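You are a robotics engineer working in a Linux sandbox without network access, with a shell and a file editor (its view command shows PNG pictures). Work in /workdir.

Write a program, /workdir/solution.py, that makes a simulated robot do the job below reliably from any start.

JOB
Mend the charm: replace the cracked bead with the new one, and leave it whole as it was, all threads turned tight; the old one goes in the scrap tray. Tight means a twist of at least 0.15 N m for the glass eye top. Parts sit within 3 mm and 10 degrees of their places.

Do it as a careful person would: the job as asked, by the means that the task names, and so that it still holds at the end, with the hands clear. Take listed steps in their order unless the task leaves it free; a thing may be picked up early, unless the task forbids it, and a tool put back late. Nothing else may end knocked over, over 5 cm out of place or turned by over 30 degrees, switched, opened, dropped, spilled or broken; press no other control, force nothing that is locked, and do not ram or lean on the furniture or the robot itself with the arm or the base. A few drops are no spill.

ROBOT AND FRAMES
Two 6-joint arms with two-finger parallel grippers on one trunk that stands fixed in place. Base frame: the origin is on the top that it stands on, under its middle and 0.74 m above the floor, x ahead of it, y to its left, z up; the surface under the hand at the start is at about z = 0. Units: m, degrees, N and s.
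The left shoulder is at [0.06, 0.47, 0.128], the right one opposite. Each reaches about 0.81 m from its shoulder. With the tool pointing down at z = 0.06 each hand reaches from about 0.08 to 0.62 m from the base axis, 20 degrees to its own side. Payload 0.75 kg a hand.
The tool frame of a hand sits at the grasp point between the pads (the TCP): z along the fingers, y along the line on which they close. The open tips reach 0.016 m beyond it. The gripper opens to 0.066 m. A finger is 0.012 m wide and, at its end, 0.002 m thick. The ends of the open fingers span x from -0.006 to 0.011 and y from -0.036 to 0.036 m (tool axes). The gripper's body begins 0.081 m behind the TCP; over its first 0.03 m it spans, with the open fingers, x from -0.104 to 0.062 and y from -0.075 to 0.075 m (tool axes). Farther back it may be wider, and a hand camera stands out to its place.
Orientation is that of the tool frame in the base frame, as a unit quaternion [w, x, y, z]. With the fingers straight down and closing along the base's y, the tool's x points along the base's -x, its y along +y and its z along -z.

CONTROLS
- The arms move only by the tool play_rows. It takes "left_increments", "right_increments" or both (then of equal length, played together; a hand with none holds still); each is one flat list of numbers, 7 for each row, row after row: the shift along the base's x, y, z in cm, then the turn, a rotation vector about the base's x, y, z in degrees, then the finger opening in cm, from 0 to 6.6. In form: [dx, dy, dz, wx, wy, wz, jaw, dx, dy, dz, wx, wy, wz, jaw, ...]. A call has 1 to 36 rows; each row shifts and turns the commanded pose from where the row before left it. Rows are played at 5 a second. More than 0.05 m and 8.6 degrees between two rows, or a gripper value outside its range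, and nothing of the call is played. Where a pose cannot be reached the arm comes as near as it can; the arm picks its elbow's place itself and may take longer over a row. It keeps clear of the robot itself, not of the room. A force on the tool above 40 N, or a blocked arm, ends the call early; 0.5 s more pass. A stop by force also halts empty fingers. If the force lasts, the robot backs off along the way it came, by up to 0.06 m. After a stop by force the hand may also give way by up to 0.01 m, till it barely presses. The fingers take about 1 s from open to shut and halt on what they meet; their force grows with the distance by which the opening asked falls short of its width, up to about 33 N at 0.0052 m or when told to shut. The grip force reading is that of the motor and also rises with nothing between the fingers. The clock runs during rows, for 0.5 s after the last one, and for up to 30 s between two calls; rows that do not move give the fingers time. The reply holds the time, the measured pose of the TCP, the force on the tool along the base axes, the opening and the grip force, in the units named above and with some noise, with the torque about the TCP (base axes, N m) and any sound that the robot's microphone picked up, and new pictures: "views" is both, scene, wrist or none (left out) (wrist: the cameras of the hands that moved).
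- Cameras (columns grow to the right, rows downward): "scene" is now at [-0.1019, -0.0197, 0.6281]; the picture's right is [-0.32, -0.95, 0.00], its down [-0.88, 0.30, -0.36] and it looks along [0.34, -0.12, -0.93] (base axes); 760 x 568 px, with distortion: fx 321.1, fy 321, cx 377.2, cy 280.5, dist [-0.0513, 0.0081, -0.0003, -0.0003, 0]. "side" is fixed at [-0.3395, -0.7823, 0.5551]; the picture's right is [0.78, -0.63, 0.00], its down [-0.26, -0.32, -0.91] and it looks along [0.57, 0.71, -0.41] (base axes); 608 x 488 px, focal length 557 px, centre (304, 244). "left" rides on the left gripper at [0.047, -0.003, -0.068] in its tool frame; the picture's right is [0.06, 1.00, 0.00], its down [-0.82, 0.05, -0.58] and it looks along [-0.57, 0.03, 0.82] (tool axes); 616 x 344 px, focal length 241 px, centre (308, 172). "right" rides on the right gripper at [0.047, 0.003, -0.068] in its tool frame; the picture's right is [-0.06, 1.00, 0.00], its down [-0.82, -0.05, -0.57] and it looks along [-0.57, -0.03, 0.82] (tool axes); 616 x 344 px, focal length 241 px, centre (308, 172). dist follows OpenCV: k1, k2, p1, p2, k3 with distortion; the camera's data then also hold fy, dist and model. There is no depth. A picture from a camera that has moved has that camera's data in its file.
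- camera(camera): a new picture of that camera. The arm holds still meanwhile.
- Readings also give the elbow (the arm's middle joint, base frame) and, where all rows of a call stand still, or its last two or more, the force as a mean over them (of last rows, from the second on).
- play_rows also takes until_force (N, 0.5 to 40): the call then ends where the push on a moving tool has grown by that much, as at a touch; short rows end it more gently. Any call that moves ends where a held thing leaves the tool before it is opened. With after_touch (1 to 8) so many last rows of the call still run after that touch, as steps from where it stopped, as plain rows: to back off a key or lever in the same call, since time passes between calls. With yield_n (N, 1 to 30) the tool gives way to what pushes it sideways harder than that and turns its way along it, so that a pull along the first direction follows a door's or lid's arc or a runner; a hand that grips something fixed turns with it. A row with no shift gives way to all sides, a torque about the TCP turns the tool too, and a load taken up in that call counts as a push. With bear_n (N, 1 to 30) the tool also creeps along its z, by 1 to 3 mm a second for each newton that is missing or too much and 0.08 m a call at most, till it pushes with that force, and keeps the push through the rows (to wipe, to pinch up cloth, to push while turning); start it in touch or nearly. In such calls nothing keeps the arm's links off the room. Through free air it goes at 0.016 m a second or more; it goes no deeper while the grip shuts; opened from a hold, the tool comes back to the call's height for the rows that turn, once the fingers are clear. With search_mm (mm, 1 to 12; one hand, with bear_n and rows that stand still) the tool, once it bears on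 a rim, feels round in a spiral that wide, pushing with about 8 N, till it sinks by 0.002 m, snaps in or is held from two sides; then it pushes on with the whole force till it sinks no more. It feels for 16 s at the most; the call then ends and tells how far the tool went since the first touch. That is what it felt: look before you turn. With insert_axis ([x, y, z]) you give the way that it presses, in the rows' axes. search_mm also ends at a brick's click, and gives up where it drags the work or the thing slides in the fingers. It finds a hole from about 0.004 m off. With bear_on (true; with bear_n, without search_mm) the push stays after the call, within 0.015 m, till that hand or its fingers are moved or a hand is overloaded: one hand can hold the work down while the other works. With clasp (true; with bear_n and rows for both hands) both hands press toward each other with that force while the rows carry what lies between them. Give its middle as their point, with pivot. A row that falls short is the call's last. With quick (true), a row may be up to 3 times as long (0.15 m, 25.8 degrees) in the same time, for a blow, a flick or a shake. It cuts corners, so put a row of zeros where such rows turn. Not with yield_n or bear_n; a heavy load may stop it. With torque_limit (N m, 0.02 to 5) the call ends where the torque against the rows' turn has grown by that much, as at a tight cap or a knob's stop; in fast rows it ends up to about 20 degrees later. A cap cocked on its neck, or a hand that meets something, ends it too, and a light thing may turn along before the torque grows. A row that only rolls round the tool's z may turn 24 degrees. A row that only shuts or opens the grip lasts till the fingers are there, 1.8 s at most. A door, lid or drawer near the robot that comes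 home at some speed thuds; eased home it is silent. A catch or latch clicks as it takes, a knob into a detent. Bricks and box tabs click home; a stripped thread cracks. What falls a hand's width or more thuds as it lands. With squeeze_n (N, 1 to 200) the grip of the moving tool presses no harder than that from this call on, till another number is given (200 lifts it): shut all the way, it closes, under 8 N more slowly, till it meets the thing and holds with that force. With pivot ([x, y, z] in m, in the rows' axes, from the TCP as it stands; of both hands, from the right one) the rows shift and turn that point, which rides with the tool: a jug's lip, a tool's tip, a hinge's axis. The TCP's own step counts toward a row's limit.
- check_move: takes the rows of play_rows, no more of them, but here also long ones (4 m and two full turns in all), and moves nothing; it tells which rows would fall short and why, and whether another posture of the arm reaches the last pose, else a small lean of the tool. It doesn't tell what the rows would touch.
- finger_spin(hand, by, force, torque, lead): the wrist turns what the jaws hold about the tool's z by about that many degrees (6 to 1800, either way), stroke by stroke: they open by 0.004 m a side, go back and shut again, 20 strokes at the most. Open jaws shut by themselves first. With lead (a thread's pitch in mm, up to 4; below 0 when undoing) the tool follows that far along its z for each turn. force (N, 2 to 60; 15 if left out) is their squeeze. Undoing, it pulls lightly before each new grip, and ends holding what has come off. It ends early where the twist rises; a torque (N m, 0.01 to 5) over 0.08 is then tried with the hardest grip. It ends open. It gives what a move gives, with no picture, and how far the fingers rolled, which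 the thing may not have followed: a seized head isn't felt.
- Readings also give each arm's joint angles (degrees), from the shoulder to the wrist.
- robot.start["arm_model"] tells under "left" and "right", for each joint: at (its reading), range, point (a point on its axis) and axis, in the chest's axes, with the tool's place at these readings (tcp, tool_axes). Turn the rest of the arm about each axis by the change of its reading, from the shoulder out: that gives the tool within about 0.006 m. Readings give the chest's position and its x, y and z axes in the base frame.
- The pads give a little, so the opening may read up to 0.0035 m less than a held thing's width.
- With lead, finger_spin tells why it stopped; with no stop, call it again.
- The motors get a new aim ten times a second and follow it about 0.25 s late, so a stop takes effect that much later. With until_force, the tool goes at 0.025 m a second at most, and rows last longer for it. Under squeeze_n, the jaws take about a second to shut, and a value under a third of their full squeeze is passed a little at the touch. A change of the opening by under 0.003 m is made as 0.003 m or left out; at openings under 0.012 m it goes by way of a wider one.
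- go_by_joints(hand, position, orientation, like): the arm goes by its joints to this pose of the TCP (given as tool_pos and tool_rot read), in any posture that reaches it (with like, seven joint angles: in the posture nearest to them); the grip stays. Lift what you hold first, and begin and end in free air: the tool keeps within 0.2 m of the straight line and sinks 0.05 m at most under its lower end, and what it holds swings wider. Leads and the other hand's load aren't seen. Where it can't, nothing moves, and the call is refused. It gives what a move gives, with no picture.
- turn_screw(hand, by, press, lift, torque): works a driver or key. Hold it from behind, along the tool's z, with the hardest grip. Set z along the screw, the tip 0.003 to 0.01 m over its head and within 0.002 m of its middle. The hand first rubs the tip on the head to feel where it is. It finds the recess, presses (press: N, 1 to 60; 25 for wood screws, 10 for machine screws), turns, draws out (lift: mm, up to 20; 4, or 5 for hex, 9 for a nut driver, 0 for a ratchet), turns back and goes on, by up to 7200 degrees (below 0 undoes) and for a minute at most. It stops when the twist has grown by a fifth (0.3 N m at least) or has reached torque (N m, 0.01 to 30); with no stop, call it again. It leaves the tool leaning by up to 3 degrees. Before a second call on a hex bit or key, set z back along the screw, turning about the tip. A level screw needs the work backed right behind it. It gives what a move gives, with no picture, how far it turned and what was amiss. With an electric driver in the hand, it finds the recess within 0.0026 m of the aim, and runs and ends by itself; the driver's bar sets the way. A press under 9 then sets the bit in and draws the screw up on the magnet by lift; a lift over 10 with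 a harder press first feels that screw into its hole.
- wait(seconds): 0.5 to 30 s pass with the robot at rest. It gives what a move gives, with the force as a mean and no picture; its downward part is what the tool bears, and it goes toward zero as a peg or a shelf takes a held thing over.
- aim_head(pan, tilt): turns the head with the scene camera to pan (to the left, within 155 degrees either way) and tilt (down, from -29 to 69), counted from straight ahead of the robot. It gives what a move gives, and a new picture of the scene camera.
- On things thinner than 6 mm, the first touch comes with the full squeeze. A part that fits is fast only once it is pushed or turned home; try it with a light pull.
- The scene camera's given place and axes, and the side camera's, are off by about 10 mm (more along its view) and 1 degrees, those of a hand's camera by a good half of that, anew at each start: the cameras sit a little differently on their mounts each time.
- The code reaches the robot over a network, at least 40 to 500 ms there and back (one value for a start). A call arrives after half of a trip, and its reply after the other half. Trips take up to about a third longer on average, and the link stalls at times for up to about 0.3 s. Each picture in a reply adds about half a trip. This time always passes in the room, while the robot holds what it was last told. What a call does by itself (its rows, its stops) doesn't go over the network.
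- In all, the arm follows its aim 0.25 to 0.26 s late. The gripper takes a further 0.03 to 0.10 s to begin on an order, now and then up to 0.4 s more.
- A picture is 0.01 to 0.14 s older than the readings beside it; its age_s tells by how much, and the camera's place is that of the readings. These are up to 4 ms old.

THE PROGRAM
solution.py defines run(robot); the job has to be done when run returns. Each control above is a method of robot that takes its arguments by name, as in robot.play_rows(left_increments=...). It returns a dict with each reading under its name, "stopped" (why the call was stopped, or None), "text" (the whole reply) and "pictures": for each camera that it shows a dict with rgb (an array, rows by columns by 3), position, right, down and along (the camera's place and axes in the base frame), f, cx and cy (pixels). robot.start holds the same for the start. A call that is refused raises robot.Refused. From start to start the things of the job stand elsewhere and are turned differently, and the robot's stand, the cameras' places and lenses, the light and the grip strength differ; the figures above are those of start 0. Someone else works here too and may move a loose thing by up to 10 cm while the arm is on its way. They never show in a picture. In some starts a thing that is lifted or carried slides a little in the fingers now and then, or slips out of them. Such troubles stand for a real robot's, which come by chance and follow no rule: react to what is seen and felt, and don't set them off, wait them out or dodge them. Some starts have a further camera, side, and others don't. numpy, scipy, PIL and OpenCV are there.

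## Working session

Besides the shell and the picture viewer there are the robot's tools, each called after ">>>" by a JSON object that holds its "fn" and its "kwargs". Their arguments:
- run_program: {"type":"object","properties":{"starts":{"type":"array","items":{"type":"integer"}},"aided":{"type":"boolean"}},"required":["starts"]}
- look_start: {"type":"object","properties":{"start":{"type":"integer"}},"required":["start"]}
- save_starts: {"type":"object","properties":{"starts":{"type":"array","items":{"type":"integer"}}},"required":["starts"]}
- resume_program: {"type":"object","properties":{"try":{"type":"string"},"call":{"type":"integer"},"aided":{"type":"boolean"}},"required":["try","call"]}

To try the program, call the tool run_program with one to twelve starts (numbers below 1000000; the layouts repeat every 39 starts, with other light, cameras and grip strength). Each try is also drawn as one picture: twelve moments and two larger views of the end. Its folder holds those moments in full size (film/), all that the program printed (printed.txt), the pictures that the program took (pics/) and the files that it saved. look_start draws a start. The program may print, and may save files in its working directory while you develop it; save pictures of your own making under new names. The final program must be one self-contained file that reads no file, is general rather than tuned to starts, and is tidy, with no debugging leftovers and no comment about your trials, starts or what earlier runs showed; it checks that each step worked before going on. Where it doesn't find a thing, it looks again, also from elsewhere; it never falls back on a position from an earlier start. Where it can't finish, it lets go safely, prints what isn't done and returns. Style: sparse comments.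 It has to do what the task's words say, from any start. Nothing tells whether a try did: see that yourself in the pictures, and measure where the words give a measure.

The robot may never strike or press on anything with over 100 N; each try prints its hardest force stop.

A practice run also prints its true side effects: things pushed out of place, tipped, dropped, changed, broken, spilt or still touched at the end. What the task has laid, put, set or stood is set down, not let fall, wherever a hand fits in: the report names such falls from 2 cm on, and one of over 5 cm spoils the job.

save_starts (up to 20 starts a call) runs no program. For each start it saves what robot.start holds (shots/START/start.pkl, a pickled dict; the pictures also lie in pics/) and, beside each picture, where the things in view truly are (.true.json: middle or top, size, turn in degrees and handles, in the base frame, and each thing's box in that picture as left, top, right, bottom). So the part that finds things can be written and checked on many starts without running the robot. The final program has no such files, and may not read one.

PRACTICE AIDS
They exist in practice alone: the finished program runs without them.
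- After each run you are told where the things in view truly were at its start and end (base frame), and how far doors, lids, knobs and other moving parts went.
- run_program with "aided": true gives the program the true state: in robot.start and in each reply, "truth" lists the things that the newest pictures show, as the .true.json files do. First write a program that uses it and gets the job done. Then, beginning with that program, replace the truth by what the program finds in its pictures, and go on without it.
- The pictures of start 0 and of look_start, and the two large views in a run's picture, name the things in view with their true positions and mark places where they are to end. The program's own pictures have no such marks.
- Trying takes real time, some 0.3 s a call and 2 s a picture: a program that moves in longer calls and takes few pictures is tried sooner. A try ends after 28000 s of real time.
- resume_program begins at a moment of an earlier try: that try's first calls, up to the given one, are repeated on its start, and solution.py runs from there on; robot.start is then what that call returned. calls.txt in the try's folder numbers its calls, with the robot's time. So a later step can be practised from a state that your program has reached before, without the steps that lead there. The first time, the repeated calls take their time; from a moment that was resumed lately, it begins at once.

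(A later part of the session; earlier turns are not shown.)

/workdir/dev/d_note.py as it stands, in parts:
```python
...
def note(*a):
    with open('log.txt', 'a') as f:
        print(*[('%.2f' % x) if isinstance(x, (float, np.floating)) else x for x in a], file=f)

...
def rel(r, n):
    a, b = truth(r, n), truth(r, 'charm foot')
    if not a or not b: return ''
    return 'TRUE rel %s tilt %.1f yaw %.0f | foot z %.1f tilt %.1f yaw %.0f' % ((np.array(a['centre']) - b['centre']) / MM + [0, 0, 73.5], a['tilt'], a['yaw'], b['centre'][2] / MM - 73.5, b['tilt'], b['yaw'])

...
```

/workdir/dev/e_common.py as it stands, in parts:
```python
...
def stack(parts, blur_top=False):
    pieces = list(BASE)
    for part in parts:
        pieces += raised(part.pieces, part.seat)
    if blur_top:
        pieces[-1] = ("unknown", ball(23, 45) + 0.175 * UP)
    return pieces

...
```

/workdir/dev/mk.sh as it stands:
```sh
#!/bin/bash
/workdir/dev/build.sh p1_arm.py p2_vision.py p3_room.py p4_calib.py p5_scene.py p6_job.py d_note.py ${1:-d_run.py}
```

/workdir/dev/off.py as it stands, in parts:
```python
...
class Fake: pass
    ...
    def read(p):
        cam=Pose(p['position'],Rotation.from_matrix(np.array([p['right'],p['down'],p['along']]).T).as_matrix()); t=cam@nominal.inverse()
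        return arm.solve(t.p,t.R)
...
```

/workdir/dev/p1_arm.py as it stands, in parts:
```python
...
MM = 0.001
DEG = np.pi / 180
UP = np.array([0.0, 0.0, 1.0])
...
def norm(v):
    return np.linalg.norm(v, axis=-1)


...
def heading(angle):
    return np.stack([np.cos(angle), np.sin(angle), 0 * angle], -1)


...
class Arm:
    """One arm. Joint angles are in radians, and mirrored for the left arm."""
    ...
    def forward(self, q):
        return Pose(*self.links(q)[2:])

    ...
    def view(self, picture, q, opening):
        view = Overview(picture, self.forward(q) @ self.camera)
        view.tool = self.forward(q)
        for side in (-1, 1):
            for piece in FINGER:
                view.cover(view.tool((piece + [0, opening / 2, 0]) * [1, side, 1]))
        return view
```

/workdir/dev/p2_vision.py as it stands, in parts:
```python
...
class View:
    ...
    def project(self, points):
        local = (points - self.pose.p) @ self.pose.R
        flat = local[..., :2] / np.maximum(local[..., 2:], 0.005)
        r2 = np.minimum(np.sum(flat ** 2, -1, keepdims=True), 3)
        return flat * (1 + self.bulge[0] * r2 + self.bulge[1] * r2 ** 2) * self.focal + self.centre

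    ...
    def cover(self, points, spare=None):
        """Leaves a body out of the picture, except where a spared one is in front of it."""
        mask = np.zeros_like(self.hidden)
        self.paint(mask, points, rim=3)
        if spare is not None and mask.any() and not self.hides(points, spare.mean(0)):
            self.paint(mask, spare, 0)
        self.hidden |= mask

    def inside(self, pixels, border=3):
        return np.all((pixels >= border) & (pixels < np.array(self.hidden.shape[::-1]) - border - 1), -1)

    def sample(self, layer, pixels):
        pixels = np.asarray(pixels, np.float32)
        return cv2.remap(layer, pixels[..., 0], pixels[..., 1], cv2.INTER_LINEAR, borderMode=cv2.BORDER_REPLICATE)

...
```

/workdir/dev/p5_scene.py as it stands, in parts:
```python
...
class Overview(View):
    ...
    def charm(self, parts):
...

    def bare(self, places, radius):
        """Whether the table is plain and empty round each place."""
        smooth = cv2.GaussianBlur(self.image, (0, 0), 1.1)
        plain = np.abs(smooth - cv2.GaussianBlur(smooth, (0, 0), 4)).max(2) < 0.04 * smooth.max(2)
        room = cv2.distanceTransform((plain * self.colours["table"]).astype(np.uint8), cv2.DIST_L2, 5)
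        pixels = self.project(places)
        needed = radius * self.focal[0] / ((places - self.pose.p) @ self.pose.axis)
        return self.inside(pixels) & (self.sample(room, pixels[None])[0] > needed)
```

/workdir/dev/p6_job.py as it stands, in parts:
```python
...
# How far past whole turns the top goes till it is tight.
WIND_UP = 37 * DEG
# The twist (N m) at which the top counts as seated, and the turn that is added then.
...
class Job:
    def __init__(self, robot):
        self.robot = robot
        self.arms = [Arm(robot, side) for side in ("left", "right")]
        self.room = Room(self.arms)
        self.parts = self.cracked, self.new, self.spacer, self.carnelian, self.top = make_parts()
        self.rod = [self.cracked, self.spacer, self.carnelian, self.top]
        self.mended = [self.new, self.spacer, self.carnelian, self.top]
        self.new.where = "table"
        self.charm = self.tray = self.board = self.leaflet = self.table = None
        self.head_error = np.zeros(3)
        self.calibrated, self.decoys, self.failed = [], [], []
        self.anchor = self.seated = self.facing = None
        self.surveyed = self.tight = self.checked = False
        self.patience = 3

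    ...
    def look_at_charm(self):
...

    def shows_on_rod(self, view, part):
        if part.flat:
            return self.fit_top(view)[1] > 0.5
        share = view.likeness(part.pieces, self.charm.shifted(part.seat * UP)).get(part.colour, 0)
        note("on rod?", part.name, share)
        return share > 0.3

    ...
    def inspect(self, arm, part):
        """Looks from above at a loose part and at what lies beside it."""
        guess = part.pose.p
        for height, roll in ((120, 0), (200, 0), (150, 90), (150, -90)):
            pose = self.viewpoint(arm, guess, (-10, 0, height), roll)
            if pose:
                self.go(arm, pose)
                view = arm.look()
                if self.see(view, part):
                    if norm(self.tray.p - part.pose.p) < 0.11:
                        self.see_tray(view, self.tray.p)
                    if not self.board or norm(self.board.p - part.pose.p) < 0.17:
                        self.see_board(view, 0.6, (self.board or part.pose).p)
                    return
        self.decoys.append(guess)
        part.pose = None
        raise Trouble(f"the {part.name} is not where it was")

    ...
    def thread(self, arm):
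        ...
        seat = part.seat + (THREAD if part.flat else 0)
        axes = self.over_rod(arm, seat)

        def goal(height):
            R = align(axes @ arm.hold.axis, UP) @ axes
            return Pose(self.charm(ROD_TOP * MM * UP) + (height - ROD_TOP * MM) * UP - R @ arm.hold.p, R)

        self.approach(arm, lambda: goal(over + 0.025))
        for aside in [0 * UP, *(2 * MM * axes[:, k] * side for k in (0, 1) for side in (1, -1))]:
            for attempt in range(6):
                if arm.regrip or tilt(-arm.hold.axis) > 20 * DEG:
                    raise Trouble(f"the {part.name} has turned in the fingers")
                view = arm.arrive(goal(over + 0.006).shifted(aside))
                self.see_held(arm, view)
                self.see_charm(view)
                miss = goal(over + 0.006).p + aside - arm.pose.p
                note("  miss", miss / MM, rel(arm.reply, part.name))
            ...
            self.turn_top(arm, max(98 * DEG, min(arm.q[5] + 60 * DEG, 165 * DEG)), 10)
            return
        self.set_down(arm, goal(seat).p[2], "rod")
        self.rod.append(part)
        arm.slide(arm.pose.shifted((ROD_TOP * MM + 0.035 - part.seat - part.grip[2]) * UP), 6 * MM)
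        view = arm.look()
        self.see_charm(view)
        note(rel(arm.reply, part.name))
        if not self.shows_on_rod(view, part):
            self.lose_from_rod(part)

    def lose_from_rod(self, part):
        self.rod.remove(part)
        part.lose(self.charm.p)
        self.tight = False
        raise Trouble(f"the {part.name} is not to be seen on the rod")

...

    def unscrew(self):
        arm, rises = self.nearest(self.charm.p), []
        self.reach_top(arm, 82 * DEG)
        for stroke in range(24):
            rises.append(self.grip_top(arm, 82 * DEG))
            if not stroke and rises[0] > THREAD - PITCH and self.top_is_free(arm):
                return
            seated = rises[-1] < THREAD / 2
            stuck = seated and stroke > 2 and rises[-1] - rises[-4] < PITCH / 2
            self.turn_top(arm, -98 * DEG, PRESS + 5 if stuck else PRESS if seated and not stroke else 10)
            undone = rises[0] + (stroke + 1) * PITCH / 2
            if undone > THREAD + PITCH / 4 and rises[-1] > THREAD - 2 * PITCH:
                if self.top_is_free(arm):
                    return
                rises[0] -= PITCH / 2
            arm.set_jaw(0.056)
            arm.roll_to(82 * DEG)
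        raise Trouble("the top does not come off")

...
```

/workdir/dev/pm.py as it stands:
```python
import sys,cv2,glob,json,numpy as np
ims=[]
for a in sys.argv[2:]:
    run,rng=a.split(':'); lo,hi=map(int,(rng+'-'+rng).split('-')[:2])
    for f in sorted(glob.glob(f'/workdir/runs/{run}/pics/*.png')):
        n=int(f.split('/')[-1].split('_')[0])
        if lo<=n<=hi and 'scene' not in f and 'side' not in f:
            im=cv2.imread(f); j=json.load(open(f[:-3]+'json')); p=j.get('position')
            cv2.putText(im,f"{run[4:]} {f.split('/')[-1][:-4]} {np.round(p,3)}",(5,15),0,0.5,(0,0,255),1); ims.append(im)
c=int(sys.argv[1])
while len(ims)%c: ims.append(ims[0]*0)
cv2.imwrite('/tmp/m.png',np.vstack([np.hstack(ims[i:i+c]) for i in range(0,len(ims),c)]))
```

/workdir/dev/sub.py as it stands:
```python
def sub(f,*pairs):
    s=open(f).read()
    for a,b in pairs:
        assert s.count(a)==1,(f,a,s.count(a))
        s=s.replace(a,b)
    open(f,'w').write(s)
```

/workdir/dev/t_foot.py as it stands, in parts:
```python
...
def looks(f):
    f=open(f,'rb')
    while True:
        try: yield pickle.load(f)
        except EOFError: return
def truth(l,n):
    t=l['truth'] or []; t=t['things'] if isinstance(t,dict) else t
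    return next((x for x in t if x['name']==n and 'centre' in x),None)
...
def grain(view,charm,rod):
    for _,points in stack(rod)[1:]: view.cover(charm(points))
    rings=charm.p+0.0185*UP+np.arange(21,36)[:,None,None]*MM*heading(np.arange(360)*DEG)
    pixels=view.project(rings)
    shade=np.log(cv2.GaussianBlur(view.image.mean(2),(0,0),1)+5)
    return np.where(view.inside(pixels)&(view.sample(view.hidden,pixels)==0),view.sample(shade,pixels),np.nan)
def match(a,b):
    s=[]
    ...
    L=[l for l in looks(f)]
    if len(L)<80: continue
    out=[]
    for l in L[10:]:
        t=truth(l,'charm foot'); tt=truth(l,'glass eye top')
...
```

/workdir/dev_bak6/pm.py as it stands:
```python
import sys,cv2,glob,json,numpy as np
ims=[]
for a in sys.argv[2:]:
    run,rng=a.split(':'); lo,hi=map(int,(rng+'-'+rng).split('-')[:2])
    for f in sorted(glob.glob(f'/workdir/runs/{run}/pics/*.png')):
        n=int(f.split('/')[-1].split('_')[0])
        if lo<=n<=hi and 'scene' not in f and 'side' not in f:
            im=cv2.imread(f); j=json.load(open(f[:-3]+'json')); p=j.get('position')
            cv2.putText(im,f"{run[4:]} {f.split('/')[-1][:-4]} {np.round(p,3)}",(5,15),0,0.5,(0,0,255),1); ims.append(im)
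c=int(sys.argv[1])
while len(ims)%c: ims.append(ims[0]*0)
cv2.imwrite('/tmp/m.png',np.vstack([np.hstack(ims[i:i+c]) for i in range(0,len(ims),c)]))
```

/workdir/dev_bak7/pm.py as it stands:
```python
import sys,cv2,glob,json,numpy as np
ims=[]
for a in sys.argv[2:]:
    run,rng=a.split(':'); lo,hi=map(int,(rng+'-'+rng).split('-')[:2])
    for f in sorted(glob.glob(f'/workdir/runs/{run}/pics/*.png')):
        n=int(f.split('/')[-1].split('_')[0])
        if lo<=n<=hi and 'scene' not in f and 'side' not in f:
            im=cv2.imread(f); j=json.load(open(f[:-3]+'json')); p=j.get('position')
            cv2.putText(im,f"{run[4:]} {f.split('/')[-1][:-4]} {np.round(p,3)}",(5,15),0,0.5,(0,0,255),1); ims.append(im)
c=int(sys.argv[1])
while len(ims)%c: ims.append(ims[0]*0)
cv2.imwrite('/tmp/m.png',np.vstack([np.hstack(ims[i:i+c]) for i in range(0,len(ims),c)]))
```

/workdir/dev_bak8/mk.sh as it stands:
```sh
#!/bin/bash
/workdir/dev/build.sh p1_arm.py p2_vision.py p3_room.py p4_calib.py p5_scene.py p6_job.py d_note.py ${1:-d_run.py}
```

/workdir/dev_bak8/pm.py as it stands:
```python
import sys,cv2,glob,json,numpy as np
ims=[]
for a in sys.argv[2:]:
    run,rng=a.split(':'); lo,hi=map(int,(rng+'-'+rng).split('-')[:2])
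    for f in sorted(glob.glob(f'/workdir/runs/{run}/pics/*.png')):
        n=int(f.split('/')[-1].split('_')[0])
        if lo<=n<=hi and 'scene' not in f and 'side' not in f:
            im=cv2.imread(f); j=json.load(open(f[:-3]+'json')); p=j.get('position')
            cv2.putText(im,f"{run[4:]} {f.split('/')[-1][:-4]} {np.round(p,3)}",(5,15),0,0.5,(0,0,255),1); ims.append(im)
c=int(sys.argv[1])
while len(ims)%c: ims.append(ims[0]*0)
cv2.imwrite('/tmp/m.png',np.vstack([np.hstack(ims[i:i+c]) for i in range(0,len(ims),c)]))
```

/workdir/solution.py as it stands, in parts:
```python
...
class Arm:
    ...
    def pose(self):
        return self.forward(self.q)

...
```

```bash
cd /workdir; ls -la runs/*/looks.pkl | awk '$5>2e7{print $9}' | tr '\n' ' '; cat > /tmp/q.py <<'E'
src=open('/workdir/dev/t_foot.py').read().split('ims=[]')[0]; exec(src)
L=list(looks('/workdir/runs/038_start156/looks.pkl')); print(len(L))
for l in L[8:16]+L[-4:]:
    t=truth(l,'charm foot'); tt=truth(l,'glass eye top'); arm=Arm(start,l['side'])
    print(l['n'],l['held'],t and t['centre'],tt and tt['centre'],arm.forward(l['q']).p,l['q'][5]/DEG)
E
python3 /tmp/q.py; python3 dev/pm.py 3 043_start172:40-52
```

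```text
runs/017_start1/looks.pkl runs/017_start34/looks.pkl runs/017_start6/looks.pkl runs/017_start8/looks.pkl runs/018_start35/looks.pkl runs/018_start5/looks.pkl runs/018_start6/looks.pkl runs/018_start8/looks.pkl runs/022_start10/looks.pkl runs/022_start15/looks.pkl runs/022_start2/looks.pkl runs/022_start20/looks.pkl runs/022_start21/looks.pkl runs/022_start22/looks.pkl runs/022_start24/looks.pkl runs/022_start25/looks.pkl runs/022_start29/looks.pkl runs/022_start31/looks.pkl runs/022_start32/looks.pkl runs/023_start39/looks.pkl runs/023_start40/looks.pkl runs/023_start42/looks.pkl runs/023_start43/looks.pkl runs/023_start44/looks.pkl runs/023_start47/looks.pkl runs/023_start56/looks.pkl runs/023_start72/looks.pkl runs/023_start73/looks.pkl runs/023_start74/looks.pkl runs/023_start75/looks.pkl runs/035_start124/looks.pkl runs/035_start129/looks.pkl runs/038_start156/looks.pkl 91
86 None [0.135, 0.029, 0.074] [0.135, 0.029, 0.169] [0.13 0.02 0.19] 81.57701592708594
94 None [0.135, 0.029, 0.074] [0.135, 0.029, 0.17] [0.13 0.03 0.19] 81.67739003520477
101 None [0.135, 0.029, 0.074] [0.135, 0.029, 0.17] [0.13 0.02 0.19] 81.61020198459252
110 None [0.135, 0.029, 0.074] [0.135, 0.029, 0.171] [0.13 0.02 0.19] 81.5202992652018
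119 None [0.135, 0.029, 0.074] [0.135, 0.029, 0.171] [0.13 0.02 0.19] 81.92680666073572
127 None [0.135, 0.032, 0.074] [0.135, 0.032, 0.171] [0.13 0.03 0.19] 81.56411469280752
135 None [0.135, 0.032, 0.074] [0.135, 0.032, 0.172] [0.13 0.03 0.19] 81.75004336768454
142 None [0.135, 0.032, 0.074] [0.135, 0.032, 0.172] [0.13 0.03 0.19] 81.39237367473402
609 None [0.139, 0.029, 0.074] [0.139, 0.029, 0.167] [0.14 0.03 0.18] -82.01346174940042
616 None [0.143, 0.028, 0.074] [0.143, 0.028, 0.167] [0.14 0.02 0.18] -70.13186360168402
624 None [0.143, 0.028, 0.074] [0.143, 0.028, 0.167] [0.14 0.02 0.25] 0.5436287624226419
627 None [0.143, 0.028, 0.074] [0.143, 0.028, 0.167] [0.14 0.19 0.15] 1.1057309808670088
```

View /tmp/m.png

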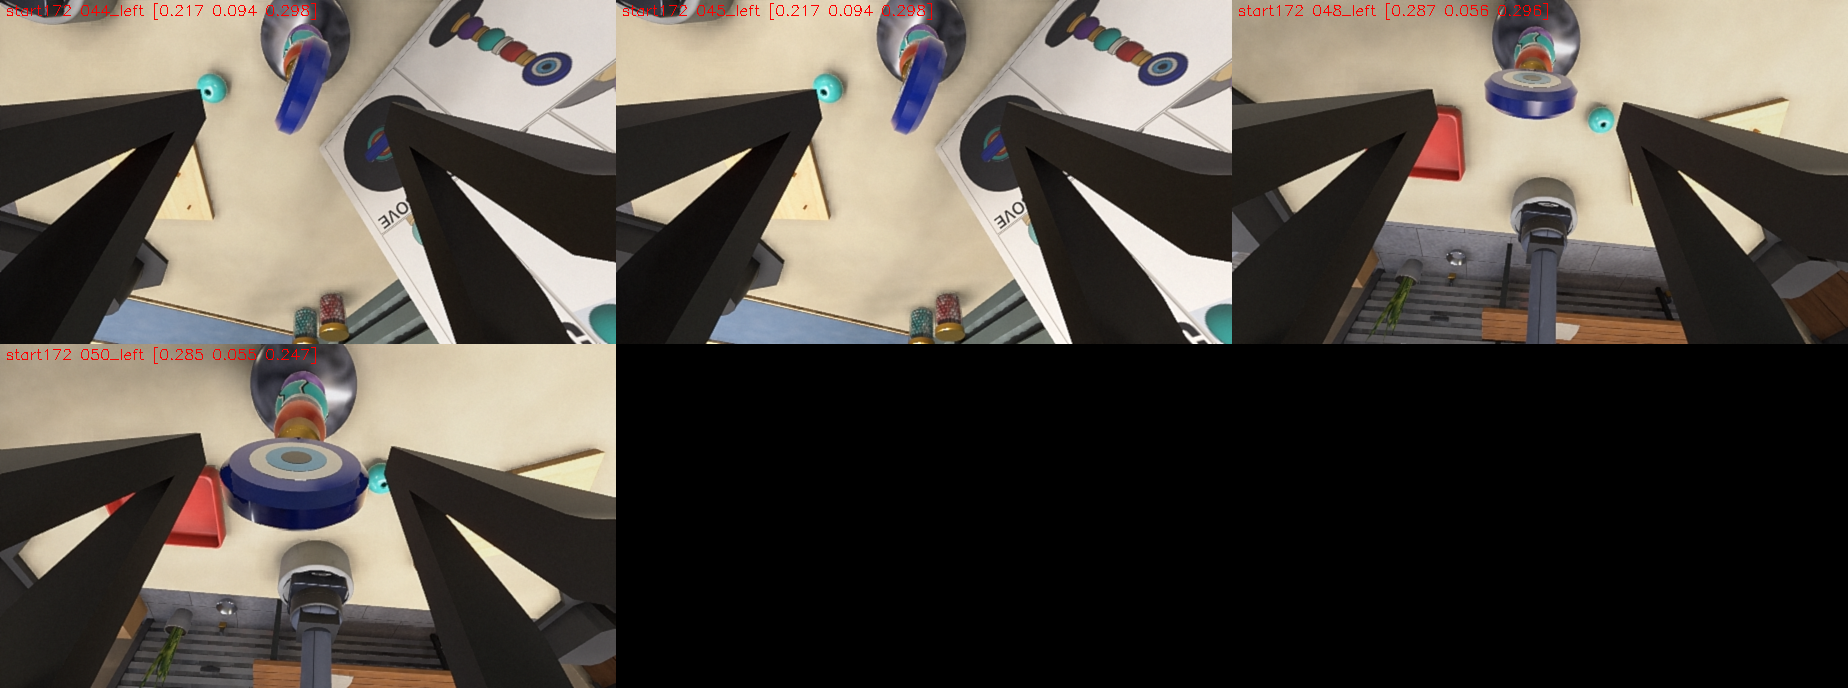

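```bash
cd /workdir; sed -i 's/for l in L\[10:\]/for l in L/; s/len(L)<80/len(L)<60/' dev/t_foot.py; python3 dev/t_foot.py
```

```text
023_start39 rolls 0 -0 true 4.0 est 2 0.99
023_start40 rolls -1 -0 true 2.0 est 1 1.00
023_start42 rolls 0 0 true -1.0 est -1 1.00
023_start43 rolls -1 0 true -2.0 est -2 0.99
023_start44 rolls 0 0 true 2.0 est 1 1.00
023_start47 rolls -0 -0 true -1.0 est 0 1.00
023_start56 rolls 0 0 true 8.0 est 5 0.98
023_start72 rolls -0 0 true 5.0 est 4 0.99
023_start74 rolls 0 -1 true 2.0 est 2 0.99
023_start75 rolls 0 1 true -4.0 est -1 1.00
035_start124 rolls 0 -0 true 4.0 est 3 1.00
035_start129 rolls -0 -1 true 1.0 est -1 1.00
038_start156 rolls -0 1 true -9.0 est -4 0.98
```

```bash
cd /workdir; python3 - <<'E'
s=open('dev/t_foot.py').read()
s=s.replace("""    return np.where(view.inside(pixels)&(view.sample(view.hidden,pixels)==0),view.sample(shade,pixels),np.nan)
""","""    shade=np.where(view.inside(pixels)&(view.sample(view.hidden,pixels)==0),view.sample(shade,pixels),np.nan)
    return np.tanh(10*(2*shade-np.roll(shade,8,1)-np.roll(shade,-8,1)))
""").replace("0[23]*","0[123]*")
open('dev/t_foot2.py','w').write(s)
E
python3 dev/t_foot2.py
```

```text
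023_start39 rolls 0 -0 true 4.0 est 4 0.84
023_start40 rolls -1 -0 true 2.0 est 1 0.95
023_start42 rolls 0 0 true -1.0 est -1 0.98
023_start43 rolls -1 0 true -2.0 est -2 0.96
023_start44 rolls 0 0 true 2.0 est 2 0.98
023_start47 rolls -0 -0 true -1.0 est -1 0.97
023_start56 rolls 0 0 true 8.0 est 7 0.71
023_start72 rolls -0 0 true 5.0 est 5 0.82
023_start74 rolls 0 -1 true 2.0 est 1 0.97
023_start75 rolls 0 1 true -4.0 est -3 0.90
035_start124 rolls 0 -0 true 4.0 est 4 0.89
035_start129 rolls -0 -1 true 1.0 est 0 0.95
038_start156 rolls -0 1 true -9.0 est -7 0.60
```

View /tmp/m.png

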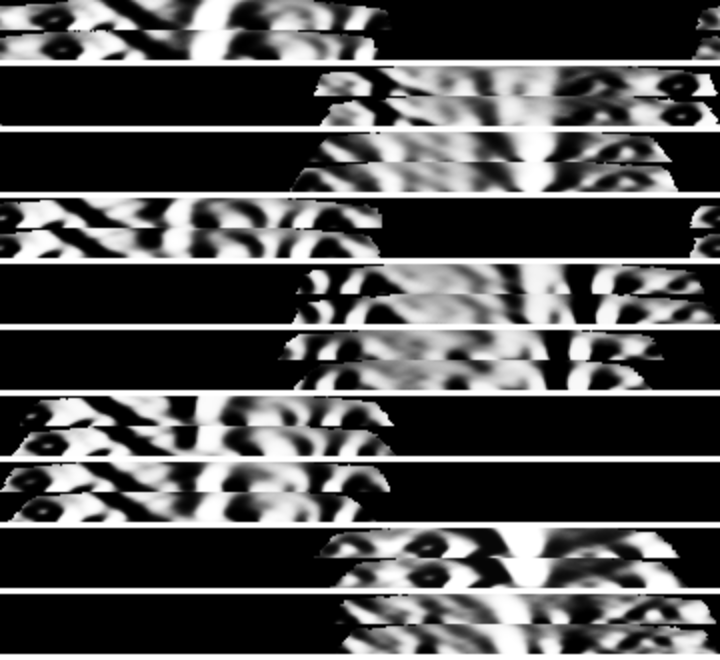

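```bash
cd /workdir/dev; python3 - <<'E'
from sub import sub
sub('p5_scene.py',
('''    def bare(self, places, radius):
''','''    def marbling(self, place):
        """The veins round the charm's foot, degree by degree; zero where they are hidden."""
        pixels = self.project(place + (18.5 * UP + np.arange(21, 36)[:, None, None] * heading(np.arange(360) * DEG)) * MM)
        shade = self.sample(np.log(cv2.GaussianBlur(self.image.mean(2), (0, 0), 1) + 5), pixels)
        shade[~self.inside(pixels) | (self.sample(self.hidden, pixels) > 0)] = np.nan
        veins = np.nan_to_num(np.tanh(10 * (2 * shade - np.roll(shade, 8, 1) - np.roll(shade, -8, 1))))
        return veins / (np.linalg.norm(veins) + 1e-6)

    def bare(self, places, radius):
'''.replace('''        pixels = self.project(place + (18.5 * UP + np.arange(21, 36)[:, None, None] * heading(np.arange(360) * DEG)) * MM)
''','''        rings = np.arange(21, 36)[:, None, None] * heading(np.arange(360) * DEG) + 18.5 * UP
        pixels = self.project(place + rings * MM)
''')))
sub('p6_job.py',
('self.anchor = self.seated = self.facing = None','self.anchor = self.seated = self.facing = self.marbling = None'),
('''    def shows_on_rod(self, view, part):
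''','''    def follow_foot(self):
        """Keeps the way that the top is to face in step with the foot, which may creep round."""
        view = self.look_at_charm()
        for _, points in stack(self.rod)[1:]:
            view.cover(self.charm(points))
        before, self.marbling = self.marbling, view.marbling(self.charm.p)
        if self.facing is not None:
            likeness, angle = max((np.sum(np.roll(before, k, 1) * self.marbling), k * DEG) for k in range(-30, 31))
            note("foot", likeness, angle / DEG, rel(self.robot.last, "carnelian bead"))
            self.facing += angle if likeness > 0.4 else 0

    def shows_on_rod(self, view, part):
'''),
('''        if not self.shows_on_rod(view, part):
            self.lose_from_rod(part)
''','''        if not self.shows_on_rod(view, part):
            self.lose_from_rod(part)
        if part is self.carnelian:
            self.follow_foot()
'''),
('''    def unscrew(self):
''','''    def unscrew(self):
        self.follow_foot()
'''))
E
grep -n "def stack" -A12 p2_vision.py; echo '{"troubles": 8}' > conf.json; ./mk.sh
```

```text
(no output)
```

>>> {"fn": "run_program", "kwargs": {"starts": [172,168,163], "aided": true}}

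```text
start 172: the program ran to its end; ended at 765 s after 516 calls; force stops 0; side effects: none; picture: runs/044_start172/film.png
truly, at the start (base frame, m): charm foot middle [0.227, 0.043, 0.074], turned -86.0 degrees; amethyst bead middle [0.227, 0.043, 0.044], turned -86.0 degrees; brass spacer middle [0.227, 0.043, 0.065], turned -86.0 degrees; new bead middle [0.155, -0.047, 0.015], turned -12.0 degrees; white spacer middle [0.227, 0.043, 0.106], turned -86.0 degrees; carnelian bead middle [0.227, 0.043, 0.125], turned -86.0 degrees; glass eye top middle [0.227, 0.043, 0.167], turned -86.0 degrees; cracked bead middle [0.227, 0.043, 0.085], turned -86.0 degrees; scrap tray top [0.09, 0.183, 0.004], turned -89.0 degrees; leaflet middle [0.425, 0.131, 0.133], turned -98.0 degrees; sealed bead pot middle [0.5, -0.49, 0.039], turned -90.0 degrees; scrap tray middle [0.09, 0.183, 0.013], turned -89.0 degrees; sealed bead pot middle [0.52, -0.4, 0.039], turned -90.0 degrees; sealed bead pot middle [0.51, -0.74, 0.039], turned -90.0 degrees
truly, at the end (base frame, m): charm foot middle [0.225, 0.045, 0.074], turned -83.0 degrees; amethyst bead middle [0.225, 0.045, 0.044], turned -83.0 degrees; brass spacer middle [0.225, 0.045, 0.065], turned -83.0 degrees; new bead middle [0.225, 0.044, 0.085], turned 16.0 degrees; white spacer middle [0.225, 0.045, 0.106], turned -76.0 degrees; carnelian bead middle [0.225, 0.045, 0.125], turned -85.0 degrees; glass eye top middle [0.225, 0.045, 0.167], turned -79.0 degrees; cracked bead middle [0.087, 0.187, 0.019], turned -43.0 degrees; scrap tray top [0.09, 0.183, 0.004], turned -89.0 degrees; sealed bead pot middle [0.5, -0.49, 0.039], turned -90.0 degrees; sealed bead pot middle [0.51, 0.5, 0.039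], turned -90.0 degrees; sealed bead pot middle [0.52, -0.4, 0.039], turned -90.0 degrees; leaflet middle [0.425, 0.131, 0.133], turned -98.0 degrees
END checked True troubles 0 clock 764.6 calls 516

start 168: the program ran to its end; ended at 766 s after 534 calls; force stops 0; side effects: none; picture: runs/044_start168/film.png
truly, at the start (base frame, m): charm foot middle [0.199, 0.032, 0.074], turned -62.0 degrees; amethyst bead middle [0.199, 0.032, 0.044], turned -62.0 degrees; brass spacer middle [0.199, 0.032, 0.065], turned -62.0 degrees; new bead middle [-0.016, -0.302, 0.015], turned -126.0 degrees; white spacer middle [0.199, 0.032, 0.106], turned -62.0 degrees; carnelian bead middle [0.199, 0.032, 0.125], turned -62.0 degrees; glass eye top middle [0.199, 0.032, 0.167], turned -62.0 degrees; cracked bead middle [0.199, 0.032, 0.085], turned -62.0 degrees; scrap tray top [0.064, 0.166, 0.004], turned -88.0 degrees; sealed bead pot middle [0.45, -0.49, 0.039], turned -90.0 degrees; sealed bead pot middle [0.47, -0.4, 0.039], turned -90.0 degrees; scrap tray middle [0.064, 0.166, 0.013], turned -88.0 degrees; leaflet middle [0.386, -0.08, 0.133], turned -92.0 degrees; sealed bead pot middle [0.46, -0.74, 0.039], turned -90.0 degrees; sealed bead pot middle [0.46, 0.5, 0.039], turned -90.0 degrees
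truly, at the end (base frame, m): charm foot middle [0.197, 0.041, 0.074], turned -59.0 degrees; amethyst bead middle [0.197, 0.041, 0.044], turned -59.0 degrees; brass spacer middle [0.197, 0.041, 0.065], turned -59.0 degrees; new bead middle [0.197, 0.041, 0.085], turned -124.0 degrees; white spacer middle [0.197, 0.041, 0.106], turned -63.0 degrees; carnelian bead middle [0.197, 0.041, 0.125], turned -64.0 degrees; glass eye top middle [0.197, 0.041, 0.167], turned -55.0 degrees; cracked bead middle [0.065, 0.172, 0.019], turned -15.0 degrees; scrap tray top [0.064, 0.166, 0.004], turned -88.0 degrees; sealed bead pot middle [0.45, -0.49, 0.039], turned -90.0 degrees; sealed bead pot middle [0.46, 0.5, 0.039], turned -90.0 degrees; sealed bead pot middle [0.47, -0.4, 0.039], turned -90.0 degrees; sealed bead pot middle [0.46, -0.74, 0.039], turned -90.0 degrees
END checked True troubles 0 clock 766.2 calls 534

start 163: the program ran to its end; ended at 1037 s after 648 calls; force stops 0; side effects: none; picture: runs/044_start163/film.png
truly, at the start (base frame, m): charm foot middle [0.176, -0.03, 0.074], turned -112.0 degrees; amethyst bead middle [0.176, -0.03, 0.044], turned -112.0 degrees; brass spacer middle [0.176, -0.03, 0.065], turned -112.0 degrees; new bead middle [0.022, -0.257, 0.015], turned -104.0 degrees; white spacer middle [0.176, -0.03, 0.106], turned -112.0 degrees; carnelian bead middle [0.176, -0.03, 0.125], turned -112.0 degrees; glass eye top middle [0.176, -0.03, 0.167], turned -112.0 degrees; cracked bead middle [0.176, -0.03, 0.085], turned -112.0 degrees; scrap tray top [0.142, 0.174, 0.004], turned -110.0 degrees; leaflet middle [0.397, -0.057, 0.133], turned -90.0 degrees; scrap tray middle [0.142, 0.174, 0.013], turned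 -110.0 degrees
truly, at the end (base frame, m): charm foot middle [0.171, -0.033, 0.074], turned -106.0 degrees; amethyst bead middle [0.171, -0.033, 0.044], turned -106.0 degrees; brass spacer middle [0.171, -0.033, 0.065], turned -106.0 degrees; new bead middle [0.171, -0.033, 0.085], turned -161.0 degrees; white spacer middle [0.17, -0.033, 0.106], turned -113.0 degrees; carnelian bead middle [0.171, -0.033, 0.125], turned 2.0 degrees; glass eye top middle [0.171, -0.033, 0.167], turned -97.0 degrees; cracked bead middle [0.139, 0.179, 0.019], turned -71.0 degrees; scrap tray top [0.142, 0.174, 0.004], turned -110.0 degrees; sealed bead pot middle [0.41, 0.45, 0.039], turned -90.0 degrees; sealed bead pot middle [0.4, -0.54, 0.039], turned -90.0 degrees; sealed bead pot middle [0.42, -0.45, 0.039], turned -90.0 degrees; sealed bead pot middle [0.41, -0.79, 0.039], turned -90.0 degrees
Trouble: something is in the way at the new bead.
Trouble: the carnelian bead does not go on the rod.
END checked True troubles 2 clock 1036.6 calls 648
```

```bash
cd /workdir; for s in 172 168 163; do echo == $s; grep "^foot\|^placed\|^seat\|TROUBLE" runs/044_start$s/log.txt | cut -c1-170; grep turned runs/044_start$s/log.txt | tail -1 | cut -c1-200; done; grep -B14 -A3 "TROUBLE something" runs/044_start163/log.txt | grep -v spot | cut -c1-170
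```

```text
== 172
foot 0.60 3.00 TRUE rel [  0.    0.  124.5] tilt 0.0 yaw -83 | foot z 0.5 tilt 0.0 yaw -82
placed -46.88 -83.82 70.11 TRUE rel [  0.    1.  172.5] tilt 1.0 yaw -46 | foot z 0.5 tilt 1.0 yaw -82
seat -0.30 [-73.8 -70.1]
  turned False 99.91 [-0.3  0.7 24.8] [-2.7  2.6 23.8] [-23. -17.  32.] TRUE rel [  0.    0.  166.5] tilt 0.0 yaw -77 | foot z 0.5 tilt 0.0 yaw -81
== 168
foot 0.73 4.00 TRUE rel [  0.    0.  124.5] tilt 0.0 yaw -60 | foot z 0.5 tilt 0.0 yaw -56
placed -21.56 -58.35 38.82 TRUE rel [  0.    1.  172.5] tilt 1.0 yaw -21 | foot z 0.5 tilt 1.0 yaw -56
seat -0.46 [-48.4 -47. ]
  turned False 70.60 [-0.4  0.8 26.5] [-1.7  0.7 26.3] [-2.  1. 29.] TRUE rel [  0.    0.  166.5] tilt 0.0 yaw -54 | foot z 0.5 tilt 0.0 yaw -57
== 163
TROUBLE something is in the way at the new bead at call 258 
TROUBLE the carnelian bead does not go on the rod at call 434 
foot 0.67 11.00 TRUE rel [  0.    0.  124.5] tilt 0.0 yaw 7 | foot z 0.5 tilt 0.0 yaw -101
placed 115.36 78.37 46.86 TRUE rel [  0.   -1.  171.5] tilt 0.0 yaw -65 | foot z 0.5 tilt 0.0 yaw -101
seat -0.09 [88.4 91.5]
  turned False 81.72 [-0.5  1.9 26.8] [-1.  -1.4 26.4] [-9.  0. 28.] TRUE rel [  0.    0.  166.5] tilt 0.0 yaw -95 | foot z 0.5 tilt 0.0 yaw -104
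  charm 0 [166.6 -32.5   2.7] [ 0.1 -0.4] 0.87
== call 234 clock 405.20 [('crac', 'hand'), ('new ', 'table'), ('whit', 'table'), ('carn', 'table'), ('glas', 'table')]
  held cracked bead [ 1.3 -0.1  8.2] [ 0.2 -0.2] 0.91 30.10
tray [135.  181.2   0. ] 69.45 0.99
set down cracked bead False 1.19 [-0.9  3.6 15.5]
  see cracked bead 3 1.32 [134.5 178.6  19.4] [-0.  0.  1.] 0.76 ([0.139, 0.179, 0.019], -71.0, 0)
== call 248 clock 427.40 [('crac', 'tray'), ('new ', 'table'), ('whit', 'table'), ('carn', 'table'), ('glas', 'table')]
  see new bead 3 1.40 [  14.5 -248.    14.1] [-0. -0.  1.] 0.00 ([0.022, -0.257, 0.015], -104.0, 0)
  see new bead 3 1.33 [  14.6 -247.1   15.9] [-0. -0.  1.] 0.00 ([0.022, -0.257, 0.015], -104.0, 0)
bore 0 0 (array([0., 0., 1.]), np.float64(0.9023169195656736))
grasp new bead right 0.00 0.00
  see new bead 3 1.40 [  15.2 -247.8   18.6] [ 0. -0.  1.] 0.00 ([0.022, -0.257, 0.015], -104.0, 0)
   !! call 258 play_rows stopped in row 10 (right hand): the force on the tool changed by as much as was asked; the commanded pose now lies on the row's line, as far alon
stop stopped in row 10 (right hand): the force on the tool changed by as much as was asked; the commanded [101.9  -9.7 143.6  -2.4  44.1   0.9]
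TROUBLE something is in the way at the new bead at call 258 
== call 260 clock 450.50 [('crac', 'tray'), ('new ', 'table'), ('whit', 'table'), ('carn', 'table'), ('glas', 'table')]
  see new bead 3 1.42 [  14.7 -248.6   14.7] [-0. -0.  1.] 0.00 ([0.022, -0.257, 0.015], -104.0, 0)
  see new bead 3 1.35 [  14.6 -247.4   16.2] [ 0. -0.  1.] 0.00 ([0.022, -0.257, 0.015], -104.0, 0)
```

```bash
cd /workdir; grep "^board" runs/044_start163/log.txt; grep "^board" runs/035_start124/log.txt; awk '/== call 3[0-9][0-9].*carn., .hand/{f=1} f{print} /TROUBLE the carn/{exit}' runs/044_start163/log.txt | grep -v "arrive" | cut -c1-140 | grep -B3 "lowered\|TROUBLE" | grep -v "^--"; ls runs/044_start163/pics | grep right.png | tr '\n' ' '
```

```text
board [ -82.5 -126.2   -0. ] -0.86 0.55
board [-106.2 -127.5    0. ] 0.86 0.54
board [ -47.5 -143.8    0. ] 83.98 0.96
board [ -51.2 -143.8    0. ] 83.98 0.96
board [ -62.5 -152.5    0. ] 83.98 0.96
  held carnelian bead [ 0.6  0.1 13.5] [-0.1 -0.8] 0.87 22.70
  charm 0 [166.6 -31.4   2.4] [-0.3  0.2] 0.88
  miss [ 0.1 -0.2 -2.8] TRUE rel [ -1.   -1.  169.5] tilt 1.0 yaw 133 | foot z 0.5 tilt 0.0 yaw -101
lowered [-1.5 -1.1 -0.9] [ 0.   0.6 10.1]
  held carnelian bead [ 0.3  0.1 13.8] [-0.1 -0.8] 0.89 22.70
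  charm 0 [166.6 -31.    2.2] [-0.5  0.1] 0.91
  miss [ 0.   0.2 -0.6] TRUE rel [ -1.   -3.  167.5] tilt 1.0 yaw 133 | foot z 0.5 tilt 0.0 yaw -101
lowered [-0.7 -1.8 -1.2] [ 0.   0.  10.1]
  held carnelian bead [ 0.7  0.1 13.4] [-0.1 -0.8] 0.89 22.70
  charm 0 [166.8 -31.    2.3] [-0.3  0.2] 0.87
  miss [-0.3  0.2 -0.8] TRUE rel [  0.    1.  167.5] tilt 1.0 yaw 133 | foot z 0.5 tilt 0.0 yaw -101
lowered [-0.   2.7 -2.2] [0.  0.2 5.7]
  held carnelian bead [ 0.3  0.1 13.9] [-0.1 -0.8] 0.84 22.70
  charm 0 [166.9 -31.1   2.5] [-0.4  0.3] 0.86
  miss [ 0.6 -2.4 -0.9] TRUE rel [ -3.    2.  167.5] tilt 1.0 yaw 133 | foot z 0.5 tilt 0.0 yaw -101
lowered [-3.   1.3 -1.7] [-0.2  1.7  8.8]
  held carnelian bead [ 0.4  0.1 13.8] [-0.1 -0.8] 0.85 22.70
  charm 0 [166.9 -31.2   2.4] [-0.5  0.2] 0.89
  miss [-1.4 -0.1  1. ] TRUE rel [  3.   -1.  165.5] tilt 1.0 yaw 133 | foot z 0.5 tilt 0.0 yaw -101
lowered [ 3.2 -0.6 -1.4] [ 0.9  0.5 11.5]
TROUBLE the carnelian bead does not go on the rod at call 434 
000_right.png 011_right.png 014_right.png 017_right.png 020_right.png 022_right.png 045_right.png 048_right.png 049_right.png 052_right.png 055_right.png 066_right.png 077_right.png 086_right.png 096_right.png 106_right.png 114_right.png 124_right.png 134_right.png 145_right.png 155_right.png 162_right.png 172_right.png 180_right.png 187_right.png 198_right.png 203_right.png 205_right.png 209_right.png 213_right.png 228_right.png 235_right.png 237_right.png 242_right.png 247_right.png 258_right.png 292_right.png 295_right.png 298_right.png 303_right.png 305_right.png 308_right.png 310_right.png 316_right.png 319_right.png 321_right.png 323_right.png 325_right.png 327_right.png 330_right.png 332_right.png 355_right.png 359_right.png 362_right.png 364_right.png 369_right.png 373_right.png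 375_right.png 398_right.png 402_right.png 406_right.png 408_right.png 412_right.png 417_right.png 419_right.png 421_right.png 423_right.png 430_right.png 432_right.png 434_right.png 441_right.png 444_right.png 451_right.png 453_right.png 455_right.png 457_right.png 459_right.png 461_right.png 467_right.png 469_right.png 472_right.png 474_right.png 476_right.png 478_right.png 489_right.png 501_right.png 504_right.png 508_right.png 510_right.png 515_right.png 518_right.png 520_right.png 523_right.png 525_right.png 527_right.png 548_right.png 551_right.png 554_right.png 558_right.png 560_right.png 565_right.png 568_right.png 570_right.png 572_right.png 574_right.png 588_right.png 596_right.png 605_right.png 614_right.png 624_right.png 633_right.png 642_right.png 650_right.png 657_right.png 666_right.png 675_right.png 685_right.png 692_right.png 700_right.png 
```

```bash
cd /workdir; python3 dev/pm.py 2 044_start163:303-303 044_start163:308-310 044_start163:421-421
```

```text
(no output)
```

View /tmp/m.png

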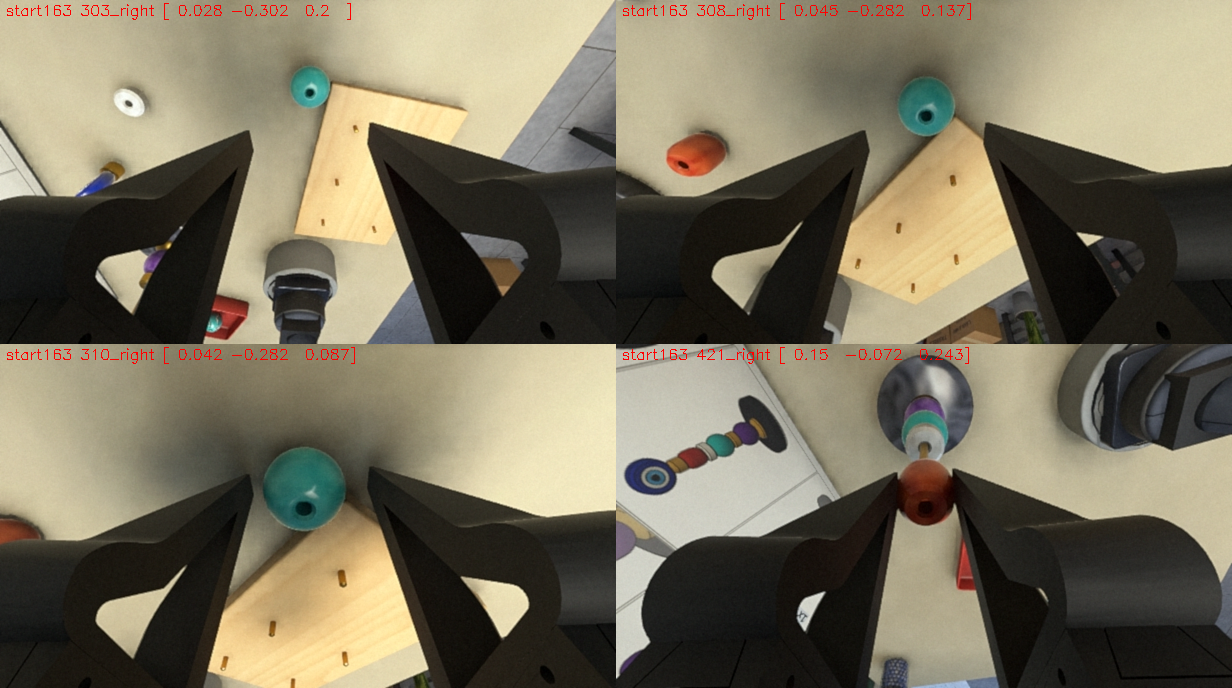

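```bash
cd /workdir/dev; python3 - <<'E'
from sub import sub
sub('p6_job.py',
('WIND_UP = 37 * DEG','WIND_UP = 34 * DEG'),
('if not self.board or norm(self.board.p - part.pose.p) < 0.17:','if part is self.new or not self.board or norm(self.board.p - part.pose.p) < 0.19:'),
('for aside in [0 * UP, *(2 * MM * axes[:, k] * side for k in (0, 1) for side in (1, -1))]:','for aside in [0 * UP, 0 * UP, *(2 * MM * axes[:, k] * side for k in (0, 1) for side in (1, -1))]:'))
E
python3 final.py; cd ..; python3 -c "import solution; print('ok')"; grep -c "open(\|conf\|note(" solution.py; cp solution.py solution_045.py; rm -rf dev_bak9; cp -r dev dev_bak9; grep -n "def follow_foot" -A11 solution.py
```

```text
[]
once: ['__call__', '__matmul__']
attrs never read: set()
undefined: {'trouble'}
1957 lines
ok
0
1274:    def follow_foot(self):
1275-        """Keeps the way that the top is to face in step with the foot, which may creep round."""
1276-        view = self.look_at_charm()
1277-        for _, points in stack(self.rod)[1:]:
1278-            view.cover(self.charm(points))
1279-        before, self.marbling = self.marbling, view.marbling(self.charm.p)
1280-        if self.facing is not None:
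1281-            likeness, angle = max((np.sum(np.roll(before, k, 1) * self.marbling), k * DEG) for k in range(-30, 31))
1282-            self.facing += angle if likeness > 0.4 else 0
1283-
1284-    def shows_on_rod(self, view, part):
1285-        if part.flat:
```

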